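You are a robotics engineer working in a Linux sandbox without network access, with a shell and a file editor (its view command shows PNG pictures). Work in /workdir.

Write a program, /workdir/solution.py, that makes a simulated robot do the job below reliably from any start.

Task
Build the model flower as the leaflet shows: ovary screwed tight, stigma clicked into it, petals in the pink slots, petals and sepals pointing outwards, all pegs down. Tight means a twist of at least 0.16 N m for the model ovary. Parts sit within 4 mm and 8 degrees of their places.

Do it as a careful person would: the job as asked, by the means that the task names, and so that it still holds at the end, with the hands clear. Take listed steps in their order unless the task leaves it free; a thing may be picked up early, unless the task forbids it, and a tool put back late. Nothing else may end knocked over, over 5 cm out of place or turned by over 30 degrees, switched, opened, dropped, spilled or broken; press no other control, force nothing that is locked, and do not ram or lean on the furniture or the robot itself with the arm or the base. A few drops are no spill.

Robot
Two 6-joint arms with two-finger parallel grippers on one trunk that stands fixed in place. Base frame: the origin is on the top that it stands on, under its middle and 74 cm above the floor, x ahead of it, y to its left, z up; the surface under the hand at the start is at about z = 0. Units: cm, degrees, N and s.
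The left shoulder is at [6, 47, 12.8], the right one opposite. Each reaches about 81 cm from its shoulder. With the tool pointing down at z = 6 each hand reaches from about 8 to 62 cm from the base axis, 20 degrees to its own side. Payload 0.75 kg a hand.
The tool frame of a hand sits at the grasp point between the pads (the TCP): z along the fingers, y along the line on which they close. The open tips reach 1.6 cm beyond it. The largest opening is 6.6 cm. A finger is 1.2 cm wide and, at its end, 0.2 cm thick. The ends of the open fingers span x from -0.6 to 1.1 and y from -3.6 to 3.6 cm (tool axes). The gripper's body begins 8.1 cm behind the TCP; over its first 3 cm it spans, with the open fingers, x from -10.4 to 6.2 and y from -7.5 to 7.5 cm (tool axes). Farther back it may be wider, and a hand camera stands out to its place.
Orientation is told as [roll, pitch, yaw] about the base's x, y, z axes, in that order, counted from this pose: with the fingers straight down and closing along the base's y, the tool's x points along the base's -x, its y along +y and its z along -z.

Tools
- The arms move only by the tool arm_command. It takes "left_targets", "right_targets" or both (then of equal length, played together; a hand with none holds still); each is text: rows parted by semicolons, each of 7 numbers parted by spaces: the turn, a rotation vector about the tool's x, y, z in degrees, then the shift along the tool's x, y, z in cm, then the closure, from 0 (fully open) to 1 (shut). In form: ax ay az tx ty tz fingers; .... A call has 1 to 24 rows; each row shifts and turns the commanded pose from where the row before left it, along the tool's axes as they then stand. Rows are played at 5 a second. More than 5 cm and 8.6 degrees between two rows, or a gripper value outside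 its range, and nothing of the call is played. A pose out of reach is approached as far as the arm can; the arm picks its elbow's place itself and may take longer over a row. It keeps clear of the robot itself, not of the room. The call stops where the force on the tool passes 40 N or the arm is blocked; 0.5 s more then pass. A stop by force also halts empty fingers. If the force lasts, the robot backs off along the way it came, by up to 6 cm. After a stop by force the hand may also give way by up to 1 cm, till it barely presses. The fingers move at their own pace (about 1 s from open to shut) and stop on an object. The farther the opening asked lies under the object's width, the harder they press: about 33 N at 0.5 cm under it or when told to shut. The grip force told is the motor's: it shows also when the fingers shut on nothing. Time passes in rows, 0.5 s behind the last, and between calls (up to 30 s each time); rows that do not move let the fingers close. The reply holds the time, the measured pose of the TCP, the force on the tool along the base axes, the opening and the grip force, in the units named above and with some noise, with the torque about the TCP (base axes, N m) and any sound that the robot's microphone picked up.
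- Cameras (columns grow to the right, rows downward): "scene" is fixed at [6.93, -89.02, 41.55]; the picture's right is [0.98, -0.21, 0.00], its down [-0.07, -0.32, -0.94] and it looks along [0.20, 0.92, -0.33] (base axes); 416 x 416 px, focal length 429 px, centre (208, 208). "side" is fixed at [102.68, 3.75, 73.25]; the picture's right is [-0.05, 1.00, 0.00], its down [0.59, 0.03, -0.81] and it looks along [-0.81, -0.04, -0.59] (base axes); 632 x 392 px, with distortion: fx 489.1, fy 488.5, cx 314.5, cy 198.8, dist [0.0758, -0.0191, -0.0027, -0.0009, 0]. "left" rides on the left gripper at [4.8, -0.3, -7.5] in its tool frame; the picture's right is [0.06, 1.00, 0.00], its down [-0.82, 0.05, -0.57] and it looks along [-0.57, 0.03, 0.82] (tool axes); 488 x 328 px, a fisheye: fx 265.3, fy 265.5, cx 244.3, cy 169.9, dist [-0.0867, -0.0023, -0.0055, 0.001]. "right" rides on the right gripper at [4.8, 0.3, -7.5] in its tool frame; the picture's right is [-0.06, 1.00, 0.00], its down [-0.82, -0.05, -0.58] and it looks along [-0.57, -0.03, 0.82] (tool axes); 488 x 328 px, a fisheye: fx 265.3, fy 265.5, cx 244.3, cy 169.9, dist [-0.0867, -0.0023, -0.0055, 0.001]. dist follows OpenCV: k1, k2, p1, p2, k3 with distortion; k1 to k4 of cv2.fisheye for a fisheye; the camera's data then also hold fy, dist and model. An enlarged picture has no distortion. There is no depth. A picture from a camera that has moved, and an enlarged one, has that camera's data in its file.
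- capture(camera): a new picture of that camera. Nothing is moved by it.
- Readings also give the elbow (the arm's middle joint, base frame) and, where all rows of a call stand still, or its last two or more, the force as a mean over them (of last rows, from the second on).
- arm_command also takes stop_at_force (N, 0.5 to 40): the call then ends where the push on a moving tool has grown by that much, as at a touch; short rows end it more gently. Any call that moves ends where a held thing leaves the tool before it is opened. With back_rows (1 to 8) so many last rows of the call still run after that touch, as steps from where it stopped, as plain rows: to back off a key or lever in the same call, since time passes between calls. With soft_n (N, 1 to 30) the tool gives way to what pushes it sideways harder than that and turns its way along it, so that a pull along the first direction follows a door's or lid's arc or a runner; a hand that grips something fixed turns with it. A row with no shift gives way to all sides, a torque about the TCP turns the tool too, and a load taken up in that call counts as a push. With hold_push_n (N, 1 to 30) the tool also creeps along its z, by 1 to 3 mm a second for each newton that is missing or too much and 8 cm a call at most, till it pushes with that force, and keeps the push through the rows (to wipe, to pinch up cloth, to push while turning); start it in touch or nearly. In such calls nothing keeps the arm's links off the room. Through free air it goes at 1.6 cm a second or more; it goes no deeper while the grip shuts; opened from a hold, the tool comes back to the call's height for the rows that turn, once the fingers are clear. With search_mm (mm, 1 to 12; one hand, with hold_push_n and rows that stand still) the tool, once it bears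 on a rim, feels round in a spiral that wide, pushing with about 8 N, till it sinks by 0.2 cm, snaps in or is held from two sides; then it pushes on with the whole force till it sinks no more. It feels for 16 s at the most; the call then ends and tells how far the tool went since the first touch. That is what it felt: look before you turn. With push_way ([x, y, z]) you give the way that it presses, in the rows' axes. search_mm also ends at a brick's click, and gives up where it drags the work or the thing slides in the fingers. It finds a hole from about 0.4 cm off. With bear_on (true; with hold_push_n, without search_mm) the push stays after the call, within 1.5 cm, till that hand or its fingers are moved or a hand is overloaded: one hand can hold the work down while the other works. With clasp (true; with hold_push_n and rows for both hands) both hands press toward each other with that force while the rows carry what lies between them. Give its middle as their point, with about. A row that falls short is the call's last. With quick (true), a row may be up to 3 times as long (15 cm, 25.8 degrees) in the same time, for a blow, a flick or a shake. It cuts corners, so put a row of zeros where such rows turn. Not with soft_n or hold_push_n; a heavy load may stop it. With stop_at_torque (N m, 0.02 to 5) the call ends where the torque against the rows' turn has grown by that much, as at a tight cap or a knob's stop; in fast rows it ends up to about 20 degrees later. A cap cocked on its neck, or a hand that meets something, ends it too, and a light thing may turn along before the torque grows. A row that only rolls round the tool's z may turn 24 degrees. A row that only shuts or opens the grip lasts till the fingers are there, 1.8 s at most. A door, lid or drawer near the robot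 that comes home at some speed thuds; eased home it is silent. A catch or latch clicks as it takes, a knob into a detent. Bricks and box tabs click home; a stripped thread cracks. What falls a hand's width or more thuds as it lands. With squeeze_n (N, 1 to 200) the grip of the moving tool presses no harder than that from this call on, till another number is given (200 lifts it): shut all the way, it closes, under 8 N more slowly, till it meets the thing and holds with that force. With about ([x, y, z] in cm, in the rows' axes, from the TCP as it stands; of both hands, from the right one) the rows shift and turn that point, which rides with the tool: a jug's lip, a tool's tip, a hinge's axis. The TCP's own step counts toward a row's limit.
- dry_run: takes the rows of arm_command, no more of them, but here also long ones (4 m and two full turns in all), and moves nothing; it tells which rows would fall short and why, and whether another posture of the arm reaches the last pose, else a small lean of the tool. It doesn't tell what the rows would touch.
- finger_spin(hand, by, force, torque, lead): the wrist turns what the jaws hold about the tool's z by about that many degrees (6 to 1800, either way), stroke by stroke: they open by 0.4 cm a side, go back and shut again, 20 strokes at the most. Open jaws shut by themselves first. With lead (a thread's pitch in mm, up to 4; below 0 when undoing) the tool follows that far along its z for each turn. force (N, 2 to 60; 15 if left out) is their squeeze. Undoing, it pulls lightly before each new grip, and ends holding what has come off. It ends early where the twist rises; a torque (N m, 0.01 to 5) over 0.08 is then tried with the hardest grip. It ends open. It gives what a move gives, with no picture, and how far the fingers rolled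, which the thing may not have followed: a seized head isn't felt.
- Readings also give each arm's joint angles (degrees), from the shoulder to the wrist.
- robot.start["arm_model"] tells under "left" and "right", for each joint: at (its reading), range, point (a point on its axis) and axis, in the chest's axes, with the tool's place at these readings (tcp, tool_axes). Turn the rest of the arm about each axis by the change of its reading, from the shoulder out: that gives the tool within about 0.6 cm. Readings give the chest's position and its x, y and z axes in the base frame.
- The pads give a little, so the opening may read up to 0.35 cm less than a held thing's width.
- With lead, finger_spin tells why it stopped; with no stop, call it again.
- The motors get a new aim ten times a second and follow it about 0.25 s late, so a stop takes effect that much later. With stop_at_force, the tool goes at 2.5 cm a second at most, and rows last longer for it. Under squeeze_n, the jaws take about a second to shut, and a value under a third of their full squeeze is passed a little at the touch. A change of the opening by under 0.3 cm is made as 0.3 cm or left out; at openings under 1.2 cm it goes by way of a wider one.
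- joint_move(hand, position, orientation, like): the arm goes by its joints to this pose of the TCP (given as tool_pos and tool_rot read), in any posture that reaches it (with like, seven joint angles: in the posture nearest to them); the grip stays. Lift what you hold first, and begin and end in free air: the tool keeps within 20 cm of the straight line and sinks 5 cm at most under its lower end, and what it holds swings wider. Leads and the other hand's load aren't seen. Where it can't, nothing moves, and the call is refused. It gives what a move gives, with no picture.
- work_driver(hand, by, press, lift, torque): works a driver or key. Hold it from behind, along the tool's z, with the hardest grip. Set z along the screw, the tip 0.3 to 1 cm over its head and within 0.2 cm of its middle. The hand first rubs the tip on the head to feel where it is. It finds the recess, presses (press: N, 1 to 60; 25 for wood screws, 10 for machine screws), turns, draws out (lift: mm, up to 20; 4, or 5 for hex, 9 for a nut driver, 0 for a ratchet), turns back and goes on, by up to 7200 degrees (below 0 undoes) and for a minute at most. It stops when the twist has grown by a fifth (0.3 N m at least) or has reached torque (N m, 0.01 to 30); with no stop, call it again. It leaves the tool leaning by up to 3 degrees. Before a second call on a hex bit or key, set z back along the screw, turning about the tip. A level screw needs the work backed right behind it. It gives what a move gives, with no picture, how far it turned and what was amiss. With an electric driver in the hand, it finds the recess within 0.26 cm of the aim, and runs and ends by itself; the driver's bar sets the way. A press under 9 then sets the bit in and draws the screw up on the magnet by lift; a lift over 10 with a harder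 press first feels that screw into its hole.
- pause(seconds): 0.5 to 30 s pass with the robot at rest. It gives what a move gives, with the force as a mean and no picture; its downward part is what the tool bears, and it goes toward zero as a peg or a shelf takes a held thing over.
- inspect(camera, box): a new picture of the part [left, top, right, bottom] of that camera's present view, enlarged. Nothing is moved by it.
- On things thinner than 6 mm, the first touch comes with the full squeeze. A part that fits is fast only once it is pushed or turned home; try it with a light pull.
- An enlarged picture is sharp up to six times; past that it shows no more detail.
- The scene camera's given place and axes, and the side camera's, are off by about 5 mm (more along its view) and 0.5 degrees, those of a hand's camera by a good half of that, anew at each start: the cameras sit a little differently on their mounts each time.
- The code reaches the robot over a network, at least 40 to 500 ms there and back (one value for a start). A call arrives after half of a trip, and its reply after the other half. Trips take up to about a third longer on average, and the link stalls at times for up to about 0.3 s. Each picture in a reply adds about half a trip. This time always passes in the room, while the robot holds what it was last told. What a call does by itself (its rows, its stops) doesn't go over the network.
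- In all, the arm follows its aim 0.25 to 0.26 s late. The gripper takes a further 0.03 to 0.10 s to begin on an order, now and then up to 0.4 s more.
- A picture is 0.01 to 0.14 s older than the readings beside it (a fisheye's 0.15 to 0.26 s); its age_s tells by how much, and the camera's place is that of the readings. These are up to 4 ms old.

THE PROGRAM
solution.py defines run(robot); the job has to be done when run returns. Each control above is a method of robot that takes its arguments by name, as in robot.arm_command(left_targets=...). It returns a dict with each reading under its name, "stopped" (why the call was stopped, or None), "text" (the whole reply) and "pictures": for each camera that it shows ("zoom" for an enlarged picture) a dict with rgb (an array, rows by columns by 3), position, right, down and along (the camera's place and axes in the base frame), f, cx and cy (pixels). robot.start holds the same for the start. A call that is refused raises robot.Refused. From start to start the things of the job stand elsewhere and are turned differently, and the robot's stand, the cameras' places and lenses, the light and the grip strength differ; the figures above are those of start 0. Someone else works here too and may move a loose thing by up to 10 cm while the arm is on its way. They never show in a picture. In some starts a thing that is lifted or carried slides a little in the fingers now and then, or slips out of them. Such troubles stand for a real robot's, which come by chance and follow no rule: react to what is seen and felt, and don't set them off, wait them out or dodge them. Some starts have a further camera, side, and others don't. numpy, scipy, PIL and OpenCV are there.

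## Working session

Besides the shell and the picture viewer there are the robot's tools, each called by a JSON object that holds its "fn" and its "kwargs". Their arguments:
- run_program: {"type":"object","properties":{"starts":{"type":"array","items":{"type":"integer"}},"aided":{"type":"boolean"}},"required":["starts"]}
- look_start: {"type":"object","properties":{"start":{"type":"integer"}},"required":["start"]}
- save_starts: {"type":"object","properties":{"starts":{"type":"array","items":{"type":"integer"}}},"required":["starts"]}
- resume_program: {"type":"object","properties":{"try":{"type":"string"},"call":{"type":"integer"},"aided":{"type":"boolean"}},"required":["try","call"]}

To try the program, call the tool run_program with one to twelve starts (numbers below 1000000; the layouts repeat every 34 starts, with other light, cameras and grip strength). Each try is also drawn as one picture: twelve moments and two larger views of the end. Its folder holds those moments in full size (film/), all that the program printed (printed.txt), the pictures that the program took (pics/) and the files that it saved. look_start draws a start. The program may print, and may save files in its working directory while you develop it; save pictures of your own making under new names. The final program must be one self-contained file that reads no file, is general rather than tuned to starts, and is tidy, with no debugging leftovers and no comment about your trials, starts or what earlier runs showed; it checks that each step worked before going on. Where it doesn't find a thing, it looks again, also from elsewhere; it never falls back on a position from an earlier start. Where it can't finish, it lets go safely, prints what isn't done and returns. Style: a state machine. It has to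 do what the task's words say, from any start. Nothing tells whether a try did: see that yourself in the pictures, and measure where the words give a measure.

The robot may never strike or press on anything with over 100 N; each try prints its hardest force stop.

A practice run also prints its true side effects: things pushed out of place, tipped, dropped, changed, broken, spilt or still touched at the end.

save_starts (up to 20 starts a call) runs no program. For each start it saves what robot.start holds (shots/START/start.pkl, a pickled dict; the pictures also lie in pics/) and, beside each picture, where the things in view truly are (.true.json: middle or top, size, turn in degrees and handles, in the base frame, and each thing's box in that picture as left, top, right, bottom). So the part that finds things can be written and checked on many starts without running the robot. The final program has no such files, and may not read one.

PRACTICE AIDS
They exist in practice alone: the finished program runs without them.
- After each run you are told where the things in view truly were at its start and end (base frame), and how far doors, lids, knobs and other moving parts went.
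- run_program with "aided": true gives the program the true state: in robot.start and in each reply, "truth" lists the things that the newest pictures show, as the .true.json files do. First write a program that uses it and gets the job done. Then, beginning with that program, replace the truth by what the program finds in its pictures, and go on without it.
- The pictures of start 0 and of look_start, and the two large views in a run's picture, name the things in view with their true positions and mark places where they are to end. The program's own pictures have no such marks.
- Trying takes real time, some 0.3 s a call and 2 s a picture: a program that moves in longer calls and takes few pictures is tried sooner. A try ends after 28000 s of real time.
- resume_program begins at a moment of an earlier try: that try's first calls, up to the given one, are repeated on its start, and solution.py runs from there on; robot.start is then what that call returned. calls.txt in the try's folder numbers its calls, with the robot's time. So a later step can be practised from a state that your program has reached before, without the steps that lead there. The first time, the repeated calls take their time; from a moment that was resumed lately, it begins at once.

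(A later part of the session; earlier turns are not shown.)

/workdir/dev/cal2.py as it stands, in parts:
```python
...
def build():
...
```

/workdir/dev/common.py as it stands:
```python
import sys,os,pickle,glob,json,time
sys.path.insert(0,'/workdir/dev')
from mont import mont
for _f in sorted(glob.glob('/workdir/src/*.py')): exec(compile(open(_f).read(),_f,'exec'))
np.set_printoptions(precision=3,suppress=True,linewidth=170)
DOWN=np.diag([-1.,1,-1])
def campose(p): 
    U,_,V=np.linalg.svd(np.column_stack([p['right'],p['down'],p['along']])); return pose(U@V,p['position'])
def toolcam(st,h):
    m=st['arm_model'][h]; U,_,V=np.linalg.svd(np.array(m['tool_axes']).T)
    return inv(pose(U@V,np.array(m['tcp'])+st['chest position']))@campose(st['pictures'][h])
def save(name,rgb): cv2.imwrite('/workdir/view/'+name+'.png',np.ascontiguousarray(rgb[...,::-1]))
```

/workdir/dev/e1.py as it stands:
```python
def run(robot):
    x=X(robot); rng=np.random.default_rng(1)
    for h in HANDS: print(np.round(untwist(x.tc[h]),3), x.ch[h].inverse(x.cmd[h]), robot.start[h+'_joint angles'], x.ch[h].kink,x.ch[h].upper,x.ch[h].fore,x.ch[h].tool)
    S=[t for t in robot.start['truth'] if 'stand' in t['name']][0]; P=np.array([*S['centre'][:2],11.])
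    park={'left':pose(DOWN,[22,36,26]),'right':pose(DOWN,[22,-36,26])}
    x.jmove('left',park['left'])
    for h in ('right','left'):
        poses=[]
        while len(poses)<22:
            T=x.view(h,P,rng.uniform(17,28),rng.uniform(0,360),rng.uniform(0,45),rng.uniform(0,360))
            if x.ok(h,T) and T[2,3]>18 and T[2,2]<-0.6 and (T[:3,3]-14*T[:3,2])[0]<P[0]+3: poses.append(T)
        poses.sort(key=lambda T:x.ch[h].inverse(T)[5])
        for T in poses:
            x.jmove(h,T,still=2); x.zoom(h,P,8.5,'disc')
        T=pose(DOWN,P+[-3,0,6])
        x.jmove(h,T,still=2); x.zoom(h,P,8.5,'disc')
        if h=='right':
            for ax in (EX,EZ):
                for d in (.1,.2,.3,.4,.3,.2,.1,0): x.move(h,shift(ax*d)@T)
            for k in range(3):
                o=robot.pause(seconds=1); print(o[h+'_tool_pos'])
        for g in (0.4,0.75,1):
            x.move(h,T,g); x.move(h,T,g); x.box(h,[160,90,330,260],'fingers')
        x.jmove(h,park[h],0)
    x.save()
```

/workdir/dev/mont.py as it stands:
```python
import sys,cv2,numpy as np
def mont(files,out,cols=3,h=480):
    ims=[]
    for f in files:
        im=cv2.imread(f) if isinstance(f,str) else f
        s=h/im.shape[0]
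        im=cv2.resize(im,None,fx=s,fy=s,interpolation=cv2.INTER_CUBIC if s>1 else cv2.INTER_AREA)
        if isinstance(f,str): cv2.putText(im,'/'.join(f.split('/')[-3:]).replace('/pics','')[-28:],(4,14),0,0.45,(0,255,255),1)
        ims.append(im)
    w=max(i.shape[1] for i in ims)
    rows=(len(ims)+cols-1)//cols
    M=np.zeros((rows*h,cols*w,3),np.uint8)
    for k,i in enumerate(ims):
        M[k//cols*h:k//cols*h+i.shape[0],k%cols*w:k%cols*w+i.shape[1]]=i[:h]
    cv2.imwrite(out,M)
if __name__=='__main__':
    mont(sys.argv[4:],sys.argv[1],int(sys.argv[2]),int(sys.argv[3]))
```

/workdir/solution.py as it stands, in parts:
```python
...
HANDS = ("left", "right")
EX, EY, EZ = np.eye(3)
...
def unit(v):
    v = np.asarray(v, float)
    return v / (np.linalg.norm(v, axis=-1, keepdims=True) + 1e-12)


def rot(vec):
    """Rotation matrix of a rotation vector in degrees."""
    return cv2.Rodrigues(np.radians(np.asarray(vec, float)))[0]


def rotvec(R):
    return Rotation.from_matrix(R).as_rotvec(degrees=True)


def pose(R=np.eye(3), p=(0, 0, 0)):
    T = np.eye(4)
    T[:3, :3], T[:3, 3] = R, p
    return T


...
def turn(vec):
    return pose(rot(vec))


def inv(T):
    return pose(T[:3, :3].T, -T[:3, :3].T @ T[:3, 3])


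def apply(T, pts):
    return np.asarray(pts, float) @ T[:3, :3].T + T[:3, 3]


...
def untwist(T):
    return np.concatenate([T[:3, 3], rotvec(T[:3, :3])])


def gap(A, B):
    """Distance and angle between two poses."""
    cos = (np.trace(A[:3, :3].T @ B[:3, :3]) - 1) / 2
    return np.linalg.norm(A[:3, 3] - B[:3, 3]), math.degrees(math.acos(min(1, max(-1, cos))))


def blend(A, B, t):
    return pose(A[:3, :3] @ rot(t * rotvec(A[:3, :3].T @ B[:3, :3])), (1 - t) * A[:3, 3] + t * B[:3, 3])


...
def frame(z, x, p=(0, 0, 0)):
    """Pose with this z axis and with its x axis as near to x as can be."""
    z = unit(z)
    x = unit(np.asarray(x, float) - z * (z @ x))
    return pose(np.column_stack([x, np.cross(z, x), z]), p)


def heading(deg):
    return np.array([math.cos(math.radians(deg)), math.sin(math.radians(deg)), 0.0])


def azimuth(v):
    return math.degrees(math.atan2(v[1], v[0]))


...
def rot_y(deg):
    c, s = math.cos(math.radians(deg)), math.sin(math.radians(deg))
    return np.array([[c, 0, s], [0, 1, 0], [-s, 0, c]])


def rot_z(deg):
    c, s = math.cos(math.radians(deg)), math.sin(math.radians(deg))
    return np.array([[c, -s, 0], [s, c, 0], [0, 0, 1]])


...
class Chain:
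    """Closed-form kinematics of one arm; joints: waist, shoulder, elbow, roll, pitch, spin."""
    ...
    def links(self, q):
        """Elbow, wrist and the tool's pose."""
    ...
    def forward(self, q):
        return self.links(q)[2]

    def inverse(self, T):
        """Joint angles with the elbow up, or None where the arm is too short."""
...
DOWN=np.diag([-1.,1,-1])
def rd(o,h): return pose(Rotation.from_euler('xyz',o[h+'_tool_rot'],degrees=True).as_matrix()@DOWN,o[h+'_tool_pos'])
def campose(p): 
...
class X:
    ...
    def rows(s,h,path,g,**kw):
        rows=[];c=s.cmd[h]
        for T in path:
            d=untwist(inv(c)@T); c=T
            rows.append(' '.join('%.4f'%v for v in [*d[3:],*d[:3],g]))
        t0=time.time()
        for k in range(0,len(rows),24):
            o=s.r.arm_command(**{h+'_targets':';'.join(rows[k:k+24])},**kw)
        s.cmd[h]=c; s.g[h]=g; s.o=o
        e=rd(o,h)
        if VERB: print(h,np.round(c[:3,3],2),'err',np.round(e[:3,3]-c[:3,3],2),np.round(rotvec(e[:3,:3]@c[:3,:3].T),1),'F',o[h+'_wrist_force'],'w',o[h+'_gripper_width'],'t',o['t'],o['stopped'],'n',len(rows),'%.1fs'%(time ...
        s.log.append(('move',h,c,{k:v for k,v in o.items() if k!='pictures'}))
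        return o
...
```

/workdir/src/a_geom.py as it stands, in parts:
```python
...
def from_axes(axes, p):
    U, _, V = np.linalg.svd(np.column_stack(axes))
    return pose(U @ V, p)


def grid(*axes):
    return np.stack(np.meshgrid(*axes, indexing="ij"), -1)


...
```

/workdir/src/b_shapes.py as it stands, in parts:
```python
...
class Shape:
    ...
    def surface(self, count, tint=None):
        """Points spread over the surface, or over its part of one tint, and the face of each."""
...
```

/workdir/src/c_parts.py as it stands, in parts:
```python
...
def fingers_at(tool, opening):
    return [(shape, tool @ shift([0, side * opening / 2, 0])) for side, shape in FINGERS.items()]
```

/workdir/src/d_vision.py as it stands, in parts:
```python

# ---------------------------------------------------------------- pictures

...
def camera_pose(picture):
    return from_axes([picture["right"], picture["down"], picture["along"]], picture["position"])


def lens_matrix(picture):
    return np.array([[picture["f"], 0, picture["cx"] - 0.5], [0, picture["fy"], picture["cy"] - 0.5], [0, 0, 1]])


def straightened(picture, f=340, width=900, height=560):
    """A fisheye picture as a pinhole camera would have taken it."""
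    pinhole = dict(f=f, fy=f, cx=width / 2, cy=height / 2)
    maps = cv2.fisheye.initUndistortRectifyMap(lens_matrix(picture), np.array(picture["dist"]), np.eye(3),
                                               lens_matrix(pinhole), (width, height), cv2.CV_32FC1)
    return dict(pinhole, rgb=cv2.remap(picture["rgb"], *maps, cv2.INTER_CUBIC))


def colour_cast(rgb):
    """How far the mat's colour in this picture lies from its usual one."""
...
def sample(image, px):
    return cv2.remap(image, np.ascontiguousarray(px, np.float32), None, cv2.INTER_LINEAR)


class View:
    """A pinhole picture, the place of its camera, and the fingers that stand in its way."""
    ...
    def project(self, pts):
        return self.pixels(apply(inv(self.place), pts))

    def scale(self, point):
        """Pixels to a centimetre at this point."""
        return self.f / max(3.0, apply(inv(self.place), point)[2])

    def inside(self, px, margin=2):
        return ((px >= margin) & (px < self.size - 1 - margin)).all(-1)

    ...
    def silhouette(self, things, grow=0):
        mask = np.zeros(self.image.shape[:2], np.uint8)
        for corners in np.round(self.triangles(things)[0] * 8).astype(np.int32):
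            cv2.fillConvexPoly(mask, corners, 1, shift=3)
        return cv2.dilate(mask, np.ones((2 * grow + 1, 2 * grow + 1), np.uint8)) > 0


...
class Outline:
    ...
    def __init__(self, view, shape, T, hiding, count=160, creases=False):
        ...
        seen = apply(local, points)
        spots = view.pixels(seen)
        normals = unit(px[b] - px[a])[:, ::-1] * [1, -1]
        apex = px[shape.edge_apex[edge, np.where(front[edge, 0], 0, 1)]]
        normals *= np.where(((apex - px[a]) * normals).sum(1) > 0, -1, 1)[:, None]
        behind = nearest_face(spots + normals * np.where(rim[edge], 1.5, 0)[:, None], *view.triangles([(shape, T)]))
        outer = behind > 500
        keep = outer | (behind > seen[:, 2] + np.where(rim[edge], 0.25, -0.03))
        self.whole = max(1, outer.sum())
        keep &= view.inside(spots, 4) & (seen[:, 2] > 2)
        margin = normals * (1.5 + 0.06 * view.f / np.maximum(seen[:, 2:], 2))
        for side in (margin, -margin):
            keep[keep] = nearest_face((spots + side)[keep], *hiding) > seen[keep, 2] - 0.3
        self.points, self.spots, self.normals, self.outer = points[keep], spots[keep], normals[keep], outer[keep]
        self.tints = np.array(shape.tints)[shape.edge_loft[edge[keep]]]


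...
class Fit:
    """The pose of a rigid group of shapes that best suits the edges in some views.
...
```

```bash
cd /workdir
cat >> src/d_vision.py <<'E'


class Looks:
    """What a kind of thing looks like, and the ways in which it usually lies.

    tints: the first is the one to look for. ups: directions of the thing that may point up.
    grain: the step of the search in cm. level: the thing stands level at a known height.
    """

    def __init__(self, shapes, tints, ups, yaws, grain, level=False):
        self.shapes, self.grain, self.level, self.patches = shapes, grain, level, {}
        for tint in tints:
            shape = next(shape for shape in shapes if tint in shape.tints)
            points, faces = shape.surface(150 // len(tints), tint)
            self.patches[tint] = points, shape.normals[faces]
        points = self.patches[tints[0]][0]
        self.anchor = points.mean(0)
        self.size = np.linalg.norm(points - self.anchor, axis=1).mean()
        self.usual = self.turns(ups, yaws)

    @staticmethod
    def turns(ups, yaws):
        return np.array([rot_z(yaw) @ frame(up, EX + 0.01 * EY)[:3, :3].T for up in ups for yaw in yaws])


class Search:
    """Finds things of one kind that the views show and that are not among the known posed shapes."""

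    def __init__(self, looks, views, known):
        self.looks, self.views, self.known = looks, views, list(known)
        self.evidence = []
        for view in views:
            free = ~view.silhouette(view.blockers, 4) & (view.image.sum(2) > 10)
            self.evidence.append({tint: (2 * view.tint(tint) - 1) * free for tint in looks.patches})
        self.explain([(shape, T) for shape, T in known if shape is not BOARD])

    def explain(self, things):
        for view, maps in zip(self.views, self.evidence):
            covered = view.silhouette(things, 2)
            for values in maps.values():
                values[covered] = 0

    def finds(self, space, turns, tries=12):
        """Yields a fit for each find; space is a grid of the points where the thing may be."""
        space = space.reshape(len(space), -1, 3)
        spots = [view.project(space) for view in self.views]
        untried = np.ones(space.shape[:2], np.float32)
        for _ in range(tries):
            votes = 0
            for view, maps, px in zip(self.views, self.evidence, spots):
                blur = 0.3 * self.looks.size * view.scale(space.mean((0, 1)))
                vote = sample(cv2.GaussianBlur(next(iter(maps.values())), (0, 0), min(blur, 25)), px)
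                votes = votes + np.minimum(vote, 1.5 * vote)
            best = np.unravel_index((votes * untried).argmax(), untried.shape)
            if votes[best] * untried[best] < min(1.0, 0.3 * len(self.views)):
                return
            fit = self.fit_at(space[best], turns)
            untried[np.linalg.norm(space - space[best], axis=2) < self.looks.size] = 0
            if fit.quality > 0.62:
                things = [(shape, fit.pose) for shape in self.looks.shapes]
                self.known += things
                self.explain(things)
                yield fit

    def guesses(self, seed, turns):
        """Poses near the seed that cover most of the thing's tints, the best first."""
        looks = self.looks
        steps = np.arange(-4, 5) * looks.grain
        offsets = grid(steps, steps, [0] if looks.level else steps).reshape(-1, 3)
        places = seed + offsets[np.linalg.norm(offsets, axis=1) < 4.3 * looks.grain]
        scores = np.zeros((len(turns), len(places)))
        for view, maps in zip(self.views, self.evidence):
            centres = view.project(places).astype(np.float32)[:, None]
            slope = (view.project(seed + np.eye(3)) - view.project(seed - np.eye(3))) / 2
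            toward = unit(view.place[:3, 3] - seed)
            for tint, (points, normals) in looks.patches.items():
                values = cv2.GaussianBlur(maps[tint], (0, 0), 0.3 * looks.grain * view.scale(seed))
                for k, R in enumerate(turns):
                    areas = normals @ (toward @ R)
                    spots = ((points - looks.anchor)[areas > 0] @ R.T @ slope).astype(np.float32)
                    scores[k] += sample(values, centres + spots) @ areas[areas > 0]
        return [pose(turns[k], places[scores[k].argmax()] - turns[k] @ looks.anchor)
                for k in np.argsort(-scores.max(1))]

    def fit_at(self, seed, turns, count=5):
        views = [view for view in self.views if view.inside(view.project(seed), 8)]
        corners = self.looks.shapes[0].vertices
        doubt = (2, 2, 1, 4, 4, 10) if self.looks.level else (1, 1, 1, 20, 20, 20)
        fits, starts = [], []
        for guess in self.guesses(seed, turns):
            if all(gap(guess, other)[1] > 22 for other in starts) or not starts:
                starts.append(guess)
                fits.append(Fit(self.looks.shapes, guess, views, 1.5 * self.looks.grain, doubt, self.known,
                                0.25 if len(views) > 1 else 0))
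                if len(fits) == count or fits[-1].quality > 0.9:
                    break
        return max(fits, key=lambda fit: fit.quality)
E
sed -i '/corners = self.looks.shapes\[0\].vertices/d; s/ for other in starts) or not starts:/ for other in starts):/' src/d_vision.py
cat > src/e_arm.py <<'E'


# ---------------------------------------------------------------- the arms

class Stopped(Exception):
    """A move ended before its last row."""


class Arm:
    """One arm, moved by its joints. Poses and angles are the true ones, as far as the calibration knows them."""

    JITTER = np.array([0.09, 0.2, 0.28, 0.13, 0.25, 0.12])

    def __init__(self, robot, hand):
        self.robot, self.hand = robot, hand
        self.side = 1 if hand == "left" else -1
        self.chain = Chain(hand, robot.start)
        model, self.lens = robot.start["arm_model"][hand], robot.start["pictures"][hand]
        tool = from_axes(model["tool_axes"], np.add(model["tcp"], robot.start["chest position"]))
        self.mount = self.told_mount = inv(tool) @ camera_pose(self.lens)
        self.cast = colour_cast(self.lens["rgb"])
        self.offsets = np.zeros(6)
        self.lags = {way: np.zeros(6) for way in (-1, 0, 1)}
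        self.closure, self.sure = 0.0, False
        self.note(robot.start)
        self.aim = self.read

    # What the arm reads

    def note(self, reply):
        turned = Rotation.from_euler("xyz", reply[self.hand + "_tool_rot"], degrees=True).as_matrix()
        self.read = self.chain.inverse(pose(turned @ FINGERS_DOWN, reply[self.hand + "_tool_pos"]))
        angles = np.delete(reply[self.hand + "_joint angles"], 2)
        if self.read is None or np.abs(self.read - angles).max() > 2:
            self.read = angles
        self.opening, self.reply = reply[self.hand + "_gripper_width"], reply

    @property
    def joints(self):
        return self.read + self.offsets

    @property
    def tool(self):
        return self.chain.forward(self.joints)

    def solve(self, T):
        """Joint angles for this pose of the tool, or None where they would be near a limit or a dead point."""
        q = self.chain.inverse(T)
        if q is None:
            return None
        read, (low, high) = q - self.offsets, self.chain.limits.T
        easy = 26 < q[2] < 155 and read[2] > 22 and abs(q[3]) < 115 and min(q[4], read[4]) > 14
        return q if easy and (read > low + 3).all() and (read < high - 3).all() else None

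    # Pictures

    def view(self, picture, flat):
        self.read = self.chain.inverse(camera_pose(picture) @ inv(self.told_mount))
        return View(flat, self.tool @ self.mount, self.cast, fingers_at(self.tool, self.opening))

    def look(self):
        picture = self.robot.capture(camera=self.hand)["pictures"][self.hand]
        return self.view(picture, straightened(picture))

    def zoom(self, points, pad=1.0):
        """An enlarged view that holds these points and a pad of some centimetres round them."""
        local = apply(inv(self.tool @ self.mount), points)
        local[:, 2] = np.maximum(local[:, 2], 1.0)
        px = cv2.fisheye.projectPoints(local[:, None], np.zeros(3), np.zeros(3), lens_matrix(self.lens),
                                       np.array(self.lens["dist"]))[0][:, 0]
        pad = pad * self.lens["f"] / np.linalg.norm(local, axis=1).min()
        rows, columns = self.lens["rgb"].shape[:2]
        frame_low, frame_high = np.array([(columns - rows) / 2 - 20, 0]), np.array([(columns + rows) / 2 + 20, rows])
        low = np.clip(px.min(0) - pad, frame_low, frame_high - 80)
        high = np.clip(px.max(0) + pad, low + 80, frame_high)
        picture = self.robot.inspect(camera=self.hand, box=[int(v) for v in (*low, *high)])["pictures"]["zoom"]
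        return self.view(picture, picture)

    # Moves

    def aim_for(self, q, ways):
        """The aim at which joints that move in these ways (-1, 0, 1) come to rest at q, against weight and friction."""
        elbow, wrist, _ = self.chain.links(q)
        sag = 0.02 * sum(np.linalg.norm((p - self.chain.shoulder)[:2]) for p in (elbow, wrist))
        friction = np.array([0.28, 0.3 + 0.35 * sag, 0.45, 0.15, 0.15, 0.25])
        learnt = np.array([self.lags[way][k] for k, way in enumerate(ways)])
        return q - self.offsets - np.array([0, sag, 0.5, 0, 0, 0]) + ways * friction - learnt

    def learn(self, q, ways):
        for k, (way, miss) in enumerate(zip(ways, np.clip(self.joints - q, -0.8, 0.8))):
            if way:
                self.lags[way][k] += 0.35 * miss
                self.lags[-way][k] += 0.1 * miss
        self.lags[0] = (self.lags[1] + self.lags[-1]) / 2

    def play(self, aims, **options):
        """Sends joint aims as rows."""
        rows = []
        for aim in aims:
            move = untwist(inv(self.chain.forward(self.aim)) @ self.chain.forward(aim))
            rows.append(" ".join(f"{v:.5f}" for v in (*move[3:], *move[:3], self.closure)))
            self.aim = aim
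        for k in range(0, len(rows), 24):
            self.note(self.robot.arm_command(**{self.hand + "_targets": ";".join(rows[k:k + 24])}, **options))
            if self.reply["stopped"]:
                self.lose_aim()
                raise Stopped(self.reply["stopped"])

    def lose_aim(self):
        self.aim, self.sure = self.aim_for(self.joints, np.zeros(6, int)), False

    def regain_aim(self):
        """Makes the commanded pose known again; the hand must be in free air."""
        if not self.sure:
            self.lose_aim()
            T = self.chain.forward(self.aim)
            angles = Rotation.from_matrix(T[:3, :3] @ FINGERS_DOWN).as_euler("xyz", degrees=True)
            self.note(self.robot.joint_move(hand=self.hand, position=T[:3, 3].tolist(), orientation=angles.tolist(),
                                            like=np.insert(self.aim, 2, 0).tolist()))
            self.sure = True

    def follow(self, path, pace=9.0, free=True):
        """Goes through these joint angles at up to pace cm a row, starting and ending gently."""
        corners = [self.joints, *path]
        fine = np.vstack([np.linspace(a, b, 12, endpoint=False) for a, b in zip(corners, corners[1:])] + [path[-1]])
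        poses = [self.chain.forward(q) for q in fine]
        moves = np.array([gap(a, b) for a, b in zip(poses, poses[1:])]) / [1, 2]
        effort = np.cumsum([0, *np.maximum(moves.max(1), np.abs(np.diff(fine, axis=0)).max(1) / 2.2) / pace + 1e-6])
        for count in itertools.count(1):
            steps = np.minimum(1, np.minimum(np.arange(count) + 1, count - np.arange(count) - 0.4) / 2.2)
            if steps.sum() >= effort[-1]:
                break
        marks = np.cumsum(steps) * effort[-1] / steps.sum()
        ways, last, aims = np.zeros(6, int), self.joints, []
        for q in np.column_stack([np.interp(marks, effort, column) for column in fine.T]):
            moved = np.abs(q - last) > 0.12
            ways, last = np.where(moved, np.sign(q - last), ways).astype(int), np.where(moved, q, last)
            aims.append(self.aim_for(q, ways))
        self.play(aims, quick=True) if pace > 3.5 else self.play(aims)
        if free:
            self.learn(path[-1], ways)

    def line(self, T, pace=3.0, free=True):
        """Moves the tool straight to this pose."""
        path = [self.chain.inverse(blend(self.tool, T, t)) for t in np.linspace(0, 1, 5)[1:]]
        if any(q is None for q in path):
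            raise Stopped("out of reach")
        self.follow(path, pace, free)

    def trim(self, T, point, bounds, tries=6):
        """Nudges the fewest joints until a point of the tool is where it would be at T.

        bounds holds the errors that may remain: sideways and upward in cm, and in degrees.
        """
        weights = 1 / np.repeat(bounds, (2, 1, 3))
        for attempt in range(tries + 1):
            q = self.joints
            error = self.miss(q, T, point) * weights
            if max(np.linalg.norm(error[:2]), abs(error[2]), np.linalg.norm(error[3:])) < 1:
                return True
            if attempt == tries:
                return False
            J = np.column_stack([error - self.miss(q + 0.01 * e, T, point) * weights for e in np.eye(6)]) / 0.01
            options = []
            for chosen in list(itertools.product((0, 1), repeat=6))[1:]:
                A = J * chosen
                change = np.linalg.lstsq(A, error, rcond=1e-6)[0] * chosen
                options.append((((error - A @ change) ** 2).sum() + ((A * self.JITTER) ** 2).sum(), change))
            change = min(options, key=lambda option: option[0])[1]
            ways = np.sign(change).astype(int)
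            aim = self.aim_for(q + change, ways)
            count = int(np.abs(change).max() / 2) + 1
            self.play([self.aim + (aim - self.aim) * (k + 1) / count for k in range(count)])
            self.learn(q + change, ways)

    def miss(self, q, T, point):
        here = self.chain.forward(q)
        return np.concatenate([apply(T, point) - apply(here, point), rotvec(T[:3, :3] @ here[:3, :3].T)])

    def grip(self, opening, **options):
        self.closure = float(np.clip(1 - opening / 6.6, 0, 1))
        self.play([self.aim], **options)
E
cat > dev/hook.py <<'E'


# ---- development hook (not part of the final program)
import pickle as _pickle, time as _time
class Rec:
    def __init__(s, robot):
        s._r = robot; s.start = robot.start; s.Refused = robot.Refused; s.calls = []; s.truth = robot.start.get('truth')
        s._f = open('calls.pkl', 'wb'); _pickle.dump(robot.start, s._f); s.t = 0; s.n = 0
    def __getattr__(s, name):
        def call(**kw):
            s.n += 1
            try: o = getattr(s._r, name)(**kw)
            except s.Refused as e:
                _pickle.dump((name, kw, str(e)), s._f); s._f.flush(); raise
            _pickle.dump((name, kw, o), s._f); s._f.flush(); s.t = o.get('t', s.t); s.truth = o.get('truth', s.truth)
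            return o
        return call
np.set_printoptions(precision=2, suppress=True, linewidth=170)
E
cat > dev/e6.py <<'E'
SURVEY=[(14,22,26,0,15),(14,22,26,40,15),(34,40,26,80,15),(29,46,22,120,15),(39,10,26,180,15)]
STAND=Looks([MARKS,DISC],["green","yellow","pink"],[EZ],range(0,72,6),0.5,True)
def sv(arm,x,y,z,yaw,tilt): return arm.chain.inverse(pose(rot_z(-arm.side*yaw)@rot_y(tilt)@FINGERS_DOWN,[x,arm.side*y,z]))
def viewpoint(arm,P,swing,slant,yaw):
    a=azimuth(arm.chain.shoulder-P)
    for dist,k in itertools.product((25,28,22),(1,.7,.4)):
      for more in (0,10,20,30):
        d=-unit(unit(heading(a+swing))*math.tan(math.radians(slant*k))+heading(a)*math.tan(math.radians(more))+EZ)
        C=frame(d,np.cross(heading(a+yaw),d),P-d*dist)@turn([-17,0,0]); T=C@inv(arm.mount); q=arm.solve(T)
        if q is not None and T[2,3]>22 and T[2,2]<-.7: return q
def run(robot):
    robot=Rec(robot); arms=[Arm(robot,h) for h in HANDS]; L=[]
    park={a.hand:a.chain.inverse(pose(FINGERS_DOWN,[26,a.side*42,27])) for a in arms}
    for a in arms: a.regain_aim()
    arms[0].follow([park['left']])
    S=None
    space=grid(np.arange(12,52,1.),np.arange(-20,20,1.),[DISC_LEVEL])
    for arm in arms[::-1]:
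        if S is None:
            arm.follow([viewpoint(arm,np.array([30,0,11.]),0,25,0)]); v=arm.look()
            f=next(Search(STAND,[v],[]).finds(space,STAND.usual),None); S=f.pose; print('first',S[:3,3],f.quality)
        for sw,sl,yaw in [(0,25,0),(60,35,60),(0,5,110),(0,40,170),(-60,35,-50),(0,5,-100)]:
            q=viewpoint(arm,S[:3,3],sw*arm.side,sl,yaw*arm.side)
            if q is None: print('none'); continue
            arm.follow([q]); r=arm.read.copy(); v=arm.zoom(apply(S,DISC.vertices),2.5)
            t=_time.time(); f=next(Search(STAND,[v],[]).finds(space,STAND.usual),None)
            print(q.round(),'miss',r-q,'drift %.2f'%np.abs(arm.read-r).max(),f and (f.pose[:3,3],round(f.quality,2),round(f.seen,2)),'%.1f'%(_time.time()-t))
        for s in SURVEY:
            q=sv(arm,*s); arm.follow([q]); r=arm.read.copy(); arm.look(); print('survey miss',r-q,'drift %.2f'%np.abs(arm.read-r).max())
        arm.follow([park[arm.hand]])
    print(robot.t)
E
cat > dev/build.sh <<'E'
#!/bin/bash
# build.sh            -> final program;  build.sh dev/x.py -> with hook and snippet
cd /workdir
if [ -n "$1" ]; then cat src/*.py dev/hook.py "$@" > solution.py; else cat src/*.py > solution.py; fi
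python3 -c "import ast;ast.parse(open('solution.py').read())" && wc -l solution.py
E
chmod +x dev/build.sh; dev/build.sh dev/e6.py
cat > dev/t4.py <<'E'
from common import *
exec(open('dev/hook.py').read()); exec(open('dev/e6.py').read())
space=grid(np.arange(12,52,1.),np.arange(-20,20,1.),[DISC_LEVEL])
for s in range(0,34,2):
    st=pickle.load(open(f'shots/{s}/start.pkl','rb'))
    class R: start=st
    for h in HANDS:
        a=Arm(R,h); p=st['pictures'][h]; v=a.view(p,straightened(p)); t=time.time()
        f=next(Search(STAND,[v],[]).finds(space,STAND.usual),None)
        print(s,h,a.cast,f and (f.pose[:3,3],round(f.quality,2),round(f.seen,2)),'%.1f'%(time.time()-t))
for sw,sl,yaw in [(0,25,0),(60,35,60),(0,5,110),(0,40,170),(-60,35,-50),(0,5,-100)]:
  for P in ([30,0,11.],[40,5,11.]):
    q=viewpoint(a,np.array(P),sw*a.side,sl,yaw*a.side); print(q if q is None else (q.round(),a.chain.forward(q)[:3,3],a.chain.forward(q)[:3,2]))
E
python3 dev/t4.py
```

```text
866 solution.py
0 left [-0.03  0.02] (array([39.08, -4.61, 11.36]), np.float64(0.92), np.float64(0.62)) 0.1
0 right [-0.01 -0.  ] None 0.2
2 left [ 0.   -0.02] (array([27.98,  0.93, 11.47]), np.float64(0.89), np.float64(0.53)) 0.1Traceback (most recent call last):
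  File "/workdir/dev/t4.py", line 9, in <module>
    f=next(Search(STAND,[v],[]).finds(space,STAND.usual),None)
  File "/workdir/src/d_vision.py", line 290, in finds
    fit = self.fit_at(space[best], turns)
  File "/workdir/src/d_vision.py", line 325, in fit_at
    fits.append(Fit(self.looks.shapes, guess, views, 1.5 * self.looks.grain, doubt, self.known,
                ~~~^^^^^^^^^^^^^^^^^^^^^^^^^^^^^^^^^^^^^^^^^^^^^^^^^^^^^^^^^^^^^^^^^^^^^^^^^^^^
                    0.25 if len(views) > 1 else 0))
                    ^^^^^^^^^^^^^^^^^^^^^^^^^^^^^^
  File "/workdir/src/d_vision.py", line 204, in __init__
    H, g = self.measure(reach * (0.04 / reach) ** (max(0, k - 1) / (steps - 2)))
           ~~~~~~~~~~~~^^^^^^^^^^^^^^^^^^^^^^^^^^^^^^^^^^^^^^^^^^^^^^^^^^^^^^^^^
  File "/workdir/src/d_vision.py", line 232, in measure
    self.quality, self.seen = hits / max(visible, 20), visible / whole
                                                       ~~~~~~~~^~~~~~~
ZeroDivisionError: division by zero
```

```bash
cd /workdir; sed -i 's|visible / whole$|visible / max(whole, 1)|; s|self.whole = max(1, outer.sum())|self.whole = outer.sum()|' src/d_vision.py; python3 dev/t4.py; dev/build.sh dev/e6.py
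```

```text
0 left [-0.03  0.02] (array([39.08, -4.61, 11.36]), np.float64(0.92), np.float64(0.62)) 0.1
0 right [-0.01 -0.  ] None 0.2
2 left [ 0.   -0.02] (array([27.98,  0.93, 11.47]), np.float64(0.89), np.float64(0.53)) 0.1
2 right [ 0.06 -0.08] None 0.5
4 left [-0.02  0.01] (array([32.41, -0.84, 11.14]), np.float64(0.96), np.float64(0.89)) 0.1
4 right [ 0.01 -0.01] (array([31.78, -1.5 , 12.57]), np.float64(0.77), np.float64(0.81)) 0.4
6 left [ 0.06 -0.05] None 0.2
6 right [ 0.01 -0.04] (array([26.92, -2.  , 12.43]), np.float64(0.83), np.float64(0.51)) 0.1
8 left [-0.02  0.05] (array([33.35, -1.78, 11.97]), np.float64(0.93), np.float64(0.79)) 0.1
8 right [-0.02  0.04] None 0.3
10 left [-0.02  0.02] (array([27.04,  2.03, 11.15]), np.float64(0.98), np.float64(0.44)) 0.1
10 right [-0.04  0.02] (array([27.55,  1.28, 11.99]), np.float64(0.83), np.float64(0.5)) 0.2
12 left [-0.02  0.  ] (array([28.42, -1.66, 12.13]), np.float64(0.96), np.float64(0.48)) 0.1
12 right [-0.05  0.  ] (array([27.24,  0.6 , 12.19]), np.float64(0.8), np.float64(0.56)) 0.1
14 left [ 0.04 -0.03] (array([36.94,  0.19, 10.7 ]), np.float64(0.8), np.float64(0.7)) 0.2
14 right [-0.02  0.  ] (array([35.87, -0.76, 10.73]), np.float64(0.95), np.float64(0.82)) 0.1
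16 left [0.01 0.03] (array([28.42,  6.31, 11.33]), np.float64(0.96), np.float64(0.76)) 0.1
16 right [-0.    0.03] (array([29.05,  6.07, 10.59]), np.float64(0.96), np.float64(0.86)) 0.2
18 left [-0.03 -0.  ] (array([35.11, -2.18, 12.33]), np.float64(0.96), np.float64(0.81)) 0.3
18 right [-0.01 -0.02] (array([32.52, -0.76, 12.44]), np.float64(0.62), np.float64(0.89)) 0.3
20 left [ 0.02 -0.04] (array([34.84, -1.54, 11.68]), np.float64(0.9), np.float64(0.86)) 0.4
20 right [-0.02 -0.02] None 0.3
22 left [0.   0.02] (array([28.2 ,  4.28, 11.64]), np.float64(0.94), np.float64(0.47)) 0.1
22 right [-0.    0.01] None 0.2
24 left [ 0.   -0.02] (array([26.14,  1.54, 11.76]), np.float64(0.97), np.float64(0.31)) 0.1
24 right [ 0.01 -0.  ] (array([26.47,  2.79, 13.02]), np.float64(0.81), np.float64(0.38)) 0.2
26 left [ 0.02 -0.03] None 0.2
26 right [ 0.03 -0.03] None 0.2
28 left [-0.01  0.02] (array([28.89, -0.76, 12.61]), np.float64(0.95), np.float64(0.47)) 0.1
28 right [-0.03  0.03] None 0.2
30 left [-0.    0.02] (array([31.17,  1.54, 10.69]), np.float64(0.94), np.float64(0.72)) 0.1
30 right [ 0.02 -0.  ] None 0.3
32 left [ 0.04 -0.07] None 0.2
32 right [0.02 0.04] (array([35.95, -8.26, 11.41]), np.float64(0.74), np.float64(0.83)) 0.3
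None
None
(array([ 88.,  20.,  69., -42.,  88., -98.]), array([21.17, -0.49, 24.96]), array([ 0.68,  0.04, -0.74]))
(array([  73.,   33.,   44.,  -34.,   86., -107.]), array([32.56,  3.14, 25.64]), array([ 0.6 ,  0.09, -0.79]))
(array([ 73.,  26.,  48., -19., 101., -66.]), array([26.51, -2.13, 27.01]), array([ 0.33, -0.01, -0.95]))
(array([ 66.,  37.,  32., -20.,  96., -67.]), array([34.85,  1.06, 26.2 ]), array([ 0.41,  0.09, -0.91]))
(array([ 66.,   1.,  88.,  -6.,  69., -11.]), array([25.49, -7.63, 24.95]), array([ 0.23,  0.31, -0.92]))
(array([ 59.,  21.,  61.,  -5.,  77., -12.]), array([34.71, -2.1 , 24.95]), array([ 0.27,  0.28, -0.92]))
(array([ 38.,  17.,  73.,  42.,  83., 101.]), array([34.46, -7.61, 24.97]), array([-0.32,  0.6 , -0.74]))
(array([ 36.,  41.,  34.,  41.,  92., 115.]), array([43.62, -3.04, 24.97]), array([-0.25,  0.63, -0.74]))
(array([52., 22., 54., 20., 95., 68.]), array([30.26, -4.37, 26.93]), array([-0.19,  0.31, -0.93]))
(array([47., 32., 42., 21., 89., 67.]), array([38.37, -1.55, 26.08]), array([-0.07,  0.46, -0.89]))
866 solution.py
```

```bash
cd /workdir; python3 - <<'E'
s=open('dev/e6.py').read()
a=s.index('def viewpoint'); b=s.index('def run')
s=s[:a]+'''def viewpoint(arm,P,lean,swing,spin,dist=25):
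    eye=apply(arm.mount,dist*unit([0,-0.3,1]))
    for more in (0,8,16,24,32):
        R=rot_z(azimuth(P-arm.chain.shoulder))@rot([swing*arm.side,0,0])@rot_y(-lean-more)@rot_z(spin*arm.side)@FINGERS_DOWN
        q=arm.solve(pose(R,P-R@eye))
        if q is not None: return q
VS=[(0,0,0),(10,22,-70),(35,-10,-135),(20,-22,-30),(5,-20,70),(30,20,135)]
'''+s[b:]
s=s.replace("viewpoint(arm,np.array([30,0,11.]),0,25,0)","viewpoint(arm,np.array([30,0,11.]),5,0,0,28)").replace("for sw,sl,yaw in [(0,25,0),(60,35,60),(0,5,110),(0,40,170),(-60,35,-50),(0,5,-100)]:","for vs in VS:").replace("viewpoint(arm,S[:3,3],sw*arm.side,sl,yaw*arm.side)","viewpoint(arm,S[:3,3],*vs)")
open('dev/e6.py','w').write(s)
E
cat > dev/t4.py <<'E'
from common import *
exec(open('dev/hook.py').read()); exec(open('dev/e6.py').read())
st=pickle.load(open(f'shots/0/start.pkl','rb'))
class R: start=st
a=Arm(R,'right')
print(viewpoint(a,np.array([30,0,11.]),5,0,0,28))
for P in ([23,-5,11.],[30,0,11.],[40,8,11.]):
  for vs in VS:
    q=viewpoint(a,np.array(P),*vs); print(q if q is None else (q.round(),a.chain.forward(q)[:3,3],a.chain.forward(q)[:3,2]))
E
python3 dev/t4.py; dev/build.sh dev/e6.py
```

```text
[ 63.34  24.61  41.96  -0.04 108.43   0.37]
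(array([ 68.,  14.,  63.,   0., 103.,   0.]), array([21.65, -7.7 , 27.21]), array([-0., -0., -1.]))
(array([ 84.,   7.,  78., -24.,  91., -58.]), array([18.37, -7.5 , 26.63]), array([ 0.41,  0.02, -0.91]))
(array([  52.,  -16.,  111.,   21.,   55., -156.]), array([ 24.53, -13.92,  24.79]), array([ 0.08,  0.59, -0.81]))
(array([ 44.,  -5.,  99.,  28.,  77., -54.]), array([ 26.04, -14.97,  23.78]), array([-0.2 ,  0.45, -0.87]))
(array([55., 14., 66., 21., 99., 61.]), array([24.74, -8.09, 27.11]), array([-0.28,  0.21, -0.94]))
(array([ 92.,  -7., 102., -31.,  66., 161.]), array([14.19, -8.03, 24.61]), array([ 0.46,  0.35, -0.81]))
(array([63., 20., 56., -0., 96.,  0.]), array([27.4 , -4.55, 26.64]), array([ 0.06,  0.12, -0.99]))
(array([ 76.,  23.,  54., -24.,  97., -63.]), array([25.17, -2.08, 26.63]), array([ 0.41, -0.01, -0.91]))
(array([  50.,   -3.,   97.,   19.,   54., -151.]), array([30.74, -9.02, 24.79]), array([ 0.13,  0.58, -0.81]))
(array([ 43.,   8.,  83.,  27.,  77., -49.]), array([ 32.16, -10.2 ,  23.78]), array([-0.16,  0.46, -0.87]))
(array([ 52.,  35.,  31.,  22., 111.,  68.]), array([31.46, -3.23, 27.11]), array([-0.26,  0.23, -0.94]))
(array([ 82.,   6.,  87., -29.,  66., 156.]), array([20.95, -2.25, 24.61]), array([ 0.49,  0.31, -0.81]))
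(array([59., 24., 56., -0., 76.,  0.]), array([34.88,  0.18, 24.59]), array([ 0.21,  0.35, -0.91]))
(array([ 69.,  27.,  53., -25.,  77., -63.]), array([33.36,  2.42, 25.03]), array([ 0.52,  0.2 , -0.83]))
(array([  49.,   21.,   65.,   16.,   61., -145.]), array([40.01, -1.05, 24.79]), array([ 0.18,  0.56, -0.81]))
(array([ 43.,  36.,  39.,  25.,  90., -38.]), array([41.32, -2.34, 23.78]), array([-0.12,  0.48, -0.87]))
(array([49., 23., 60., 24., 70., 63.]), array([37.19, -0.33, 24.96]), array([ 0.  ,  0.57, -0.82]))
(array([ 73.,  32.,  48., -25.,  76., 145.]), array([30.8 ,  6.49, 24.61]), array([ 0.51,  0.27, -0.81]))
866 solution.py
```

{"fn": "run_program", "kwargs": {"starts": [2,6], "aided": true}}

```text
start 2: the program ran to its end; ended at 65 s after 51 calls; force stops 0; side effects: none; picture: runs/011_start2/film.png
truly, at the start (base frame, cm): flower model stand middle [28.3, 1.1, 6.3], turned -132.0 degrees; model petal middle [27.5, 37.1, 2.8], turned -90.0 degrees; model sepal middle [27.3, -18.6, 2.0], turned -92.0 degrees; model stamen middle [42.7, -19.2, 4.8], turned -92.0 degrees; model petal middle [27.5, 28.5, 2.8], turned -90.0 degrees; model sepal middle [27.2, -23.6, 2.0], turned -92.0 degrees; model stamen middle [42.6, -24.2, 4.8], turned -92.0 degrees; model petal middle [27.5, 19.9, 2.8], turned -90.0 degrees; model sepal middle [18.0, -28.6, 0.9], turned 179.0 degrees; model stamen middle [42.4, -29.2, 4.8], turned -92.0 degrees; model petal middle [38.5, 37.1, 2.8], turned -90.0 degrees; model sepal middle [26.8, -33.6, 2.0], turned -92.0 degrees; model stamen middle [42.2, -34.2, 4.8], turned -92.0 degrees; model petal middle [38.5, 28.5, 2.8], turned -90.0 degrees; model sepal middle [45.7, -41.2, 1.5], turned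 88.0 degrees; model stamen middle [42.0, -39.2, 4.8], turned -92.0 degrees
truly, at the end (base frame, cm): flower model stand middle [28.3, 1.1, 6.3], turned -132.0 degrees; model petal middle [27.5, 37.1, 2.8], turned -90.0 degrees; model sepal middle [27.3, -18.6, 2.0], turned -92.0 degrees; model stamen middle [42.7, -19.2, 4.8], turned -92.0 degrees; model petal middle [27.5, 28.5, 2.8], turned -90.0 degrees; model sepal middle [27.2, -23.6, 2.0], turned -92.0 degrees; model stamen middle [42.6, -24.2, 4.8], turned -92.0 degrees; model petal middle [27.5, 19.9, 2.8], turned -90.0 degrees; model sepal middle [18.0, -28.6, 0.9], turned 179.0 degrees; model stamen middle [42.4, -29.2, 4.8], turned -92.0 degrees; model petal middle [38.5, 37.1, 2.8], turned -90.0 degrees; model sepal middle [26.8, -33.6, 2.0], turned -92.0 degrees; model stamen middle [42.2, -34.2, 4.8], turned -92.0 degrees; model petal middle [38.5, 28.5, 2.8], turned -90.0 degrees; model sepal middle [45.7, -41.2, 1.5], turned 88.0 degrees; model stamen middle [42.0, -39.2, 4.8], turned -92.0 degrees
113924
[ 66.  25.  46.  -0. 102.   0.] miss [-0.12  0.12 -0.26  0.01  0.54 -0.04] drift 0.24 (array([28.35,  2.17, 12.2 ]), np.float64(0.95), np.float64(1.0)) 0.2
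[ 78.  28.  43. -24. 102. -66.] miss [ 0.08  0.01 -0.52  0.03  0.03  0.28] drift 0.52 (array([28.21,  2.83, 12.45]), np.float64(0.96), np.float64(1.0)) 0.1
[  53.   -0.   92.   18.   57. -150.] miss [ 0.17 -0.08  0.21 -0.61 -0.24  0.42] drift 0.69 (array([28.62,  2.19, 12.7 ]), np.float64(0.95), np.float64(1.0)) 0.2
[ 46.  11.  77.  27.  80. -47.] miss [-0.03 -0.01  0.3  -0.15  0.06 -0.24] drift 0.20 (array([29.  ,  1.6 , 11.69]), np.float64(0.95), np.float64(1.0)) 0.1
[54. 23. 50. 22. 96. 65.] miss [ 0.02  0.11 -0.13 -0.17  0.23 -0.21] drift 0.09 (array([28.1 ,  2.04, 12.08]), np.float64(0.95), np.float64(1.0)) 0.1
[ 84.   8.  81. -28.  69. 153.] miss [-0.12 -0.06  0.16  0.81 -0.42 -0.27] drift 0.27 (array([26.81,  3.02, 12.46]), np.float64(0.95), np.float64(1.0)) 0.2
survey miss [ 0.16  0.05 -0.04  0.11 -0.22  0.18] drift 0.03
survey miss [-0.02  0.21  0.05 -0.23  0.09  0.08] drift 0.15
survey miss [-0.13 -0.1   0.25  0.03 -0.12 -0.18] drift 0.15
survey miss [ 0.09 -0.31 -0.15 -0.14  0.22 -0.01] drift 0.48
survey miss [ 0.   -0.31  0.4   0.36 -0.06  0.05] drift 0.75
[ 63.  28.  38.  -0. 114.   0.] miss [ 0.12  0.09 -0.16  0.    0.26  0.02] drift 0.69 (array([28.06,  0.68, 11.45]), np.float64(0.95), np.float64(1.0)) 0.1
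[ 77.  17.  60. -24.  97. -62.] miss [-0.06  0.09 -0.16  0.3  -0.   -0.02] drift 0.59 (array([28.11,  0.97, 11.44]), np.float64(0.95), np.float64(1.0)) 0.1
[  49.   -7.   99.   19.   57. -152.] miss [ 0.04  0.17  0.15 -0.41  0.1   0.36] drift 0.92 (array([28.5 ,  0.93, 11.48]), np.float64(0.97), np.float64(1.0)) 0.2
[ 42.   3.  87.  27.  79. -50.] miss [ 0.11 -0.04  0.27 -0.27 -0.3  -0.26] drift 0.33 (array([28.22,  0.84, 11.46]), np.float64(0.97), np.float64(1.0)) 0.2
[ 52.  27.  43.  22. 108.  66.] miss [ 0.02 -0.24  0.34 -0.22 -0.13  0.05] drift 0.53 (array([28.28,  0.56, 11.56]), np.float64(0.95), np.float64(1.0)) 0.1
[ 84.   2.  90. -29.  68. 157.] miss [ 0.02  0.03 -0.07  0.46 -0.15 -0.12] drift 0.41 (array([28.23,  0.61, 11.51]), np.float64(0.97), np.float64(1.0)) 0.3
survey miss [ 0.27  0.01 -0.17 -0.16  0.04  0.17] drift 0.18
survey miss [ 0.15  0.25 -0.27 -0.15  0.1   0.11] drift 0.19
survey miss [-0.18 -0.16  0.38  0.19 -0.31  0.11] drift 0.66
survey miss [ 0.11 -0.44 -0.17 -0.08  0.55  0.15] drift 0.77
survey miss [ 0.13 -0.56  0.81  0.39 -0.41  0.21] drift 0.81
65.1

start 6: the program ran to its end; ended at 59 s after 51 calls; force stops 0; side effects: none; picture: runs/011_start6/film.png
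truly, at the start (base frame, cm): flower model stand middle [27.7, -2.2, 6.3], turned 85.0 degrees; model petal middle [25.6, 41.5, 1.4], turned -125.0 degrees; model sepal middle [23.8, -16.5, 1.5], turned 164.0 degrees; model stamen middle [43.6, -19.6, 4.8], turned -86.0 degrees; model petal middle [26.9, 28.8, 2.8], turned -94.0 degrees; model sepal middle [28.6, -25.7, 2.0], turned -86.0 degrees; model stamen middle [44.0, -24.6, 4.8], turned -86.0 degrees; model petal middle [26.4, 20.2, 2.8], turned -94.0 degrees; model sepal middle [14.2, -34.9, 0.9], turned 69.0 degrees; model stamen middle [44.3, -29.6, 4.8], turned -86.0 degrees; model petal middle [38.4, 36.7, 2.8], turned -94.0 degrees; model sepal middle [10.4, -28.1, 0.9], turned 102.0 degrees; model stamen middle [44.7, -34.6, 4.8], turned -86.0 degrees; model petal middle [37.9, 28.1, 2.8], turned -94.0 degrees; model sepal middle [36.7, -47.9, 1.2], turned 105.0 degrees; model stamen middle [45.0, -39.6, 4.8], turned -86.0 degrees
truly, at the end (base frame, cm): flower model stand middle [27.7, -2.2, 6.3], turned 85.0 degrees; model petal middle [25.6, 41.5, 1.4], turned -125.0 degrees; model sepal middle [23.8, -16.5, 1.5], turned 164.0 degrees; model stamen middle [43.6, -19.6, 4.8], turned -86.0 degrees; model petal middle [26.9, 28.8, 2.8], turned -94.0 degrees; model sepal middle [28.6, -25.7, 2.0], turned -86.0 degrees; model stamen middle [44.0, -24.6, 4.8], turned -86.0 degrees; model petal middle [26.4, 20.2, 2.8], turned -94.0 degrees; model sepal middle [14.2, -34.9, 0.9], turned 69.0 degrees; model stamen middle [44.3, -29.6, 4.8], turned -86.0 degrees; model petal middle [38.4, 36.7, 2.8], turned -94.0 degrees; model sepal middle [10.4, -28.1, 0.9], turned 102.0 degrees; model stamen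 middle [44.7, -34.6, 4.8], turned -86.0 degrees; model petal middle [37.9, 28.1, 2.8], turned -94.0 degrees; model sepal middle [36.7, -47.9, 1.2], turned 105.0 degrees; model stamen middle [45.0, -39.6, 4.8], turned -86.0 degrees
86166007905
[ 65.  27.  41.   0. 112.   0.] miss [ 0.13  0.26 -0.7   0.    0.54  0.05] drift 0.55 (array([26.9 , -1.83, 11.87]), np.float64(0.95), np.float64(1.0)) 0.2
[ 79.  16.  62. -24.  96. -61.] miss [-0.01  0.02 -0.36  0.1   0.12  0.19] drift 0.81 (array([26.74, -1.94, 11.52]), np.float64(0.96), np.float64(1.0)) 0.1
[  51.   -8.  101.   20.   56. -152.] miss [ 0.02 -0.08  0.41 -0.23 -0.17 -0.05] drift 0.36 (array([27.27, -1.81, 12.48]), np.float64(0.95), np.float64(1.0)) 0.2
[ 44.   3.  88.  28.  78. -50.] miss [-0.   -0.02  0.39 -0.11 -0.34 -0.07] drift 0.35 (array([27.58, -1.75, 12.44]), np.float64(0.94), np.float64(1.0)) 0.2
[ 53.  26.  46.  21. 106.  66.] miss [-0.14 -0.17  0.26 -0.24 -0.11 -0.37] drift 0.12 (array([27.1 , -1.82, 12.14]), np.float64(0.97), np.float64(1.0)) 0.0
[ 86.   0.  91. -30.  67. 157.] miss [-0.21 -0.34  0.27  0.73 -0.19 -0.12] drift 0.22 (array([26.62, -2.31, 11.28]), np.float64(0.98), np.float64(1.0)) 0.2
survey miss [-0.01 -0.31  0.44 -0.17 -0.47  0.12] drift 0.31
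survey miss [-0.14  0.08  0.32 -0.08 -0.13 -0.01] drift 0.09
survey miss [-0.02  0.24 -0.14  0.16 -0.05  0.13] drift 0.22
survey miss [-0.22 -0.42 -0.09  0.07 -0.14 -0.25] drift 0.28
survey miss [ 0.23 -0.07  0.04  0.24  0.21  0.33] drift 0.83
[67. 21. 53. -0. 98.  0.] miss [ 0.12 -0.74  1.33  0.07 -0.7   0.2 ] drift 0.38 (array([28.29, -0.85, 11.47]), np.float64(0.93), np.float64(1.0)) 0.2
[ 80.  24.  50. -24. 100. -64.] miss [-0.02  0.03  0.02  0.06 -0.02  0.14] drift 0.75 (array([28.78, -0.63, 12.  ]), np.float64(0.96), np.float64(1.0)) 0.1
[  54.   -2.   94.   19.   56. -151.] miss [ 0.15  0.26 -0.09 -0.58  0.38  0.42] drift 0.45 (array([28.17, -0.71, 10.66]), np.float64(0.95), np.float64(0.99)) 0.2
[ 47.   9.  81.  27.  79. -48.] miss [ 0.01  0.11  0.07  0.07  0.13 -0.32] drift 0.30 (array([27.65, -0.61, 10.67]), np.float64(0.96), np.float64(1.0)) 0.2
[55. 20. 56. 22. 94. 64.] miss [ 0.01 -0.04 -0.1  -0.38  0.13 -0.28] drift 0.41 (array([28.26, -0.91, 11.32]), np.float64(0.95), np.float64(1.0)) 0.1
[ 86.   7.  83. -29.  68. 155.] miss [-0.01 -0.07  0.14  0.54  0.03 -0.17] drift 0.24 (array([29.13, -1.44, 12.25]), np.float64(0.97), np.float64(1.0)) 0.3
survey miss [ 0.18 -0.13  0.12 -0.23 -0.22 -0.06] drift 0.09
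survey miss [-0.13  0.27 -0.22 -0.22 -0.05 -0.  ] drift 0.19
survey miss [ 0.35  0.46 -0.42  0.16  0.03  0.57] drift 0.35
survey miss [ 0.14 -0.27  0.13 -0.05 -0.05  0.11] drift 0.92
survey miss [ 0.04 -0.72  1.45  0.19 -0.78 -0.08] drift 0.47
59.4
```

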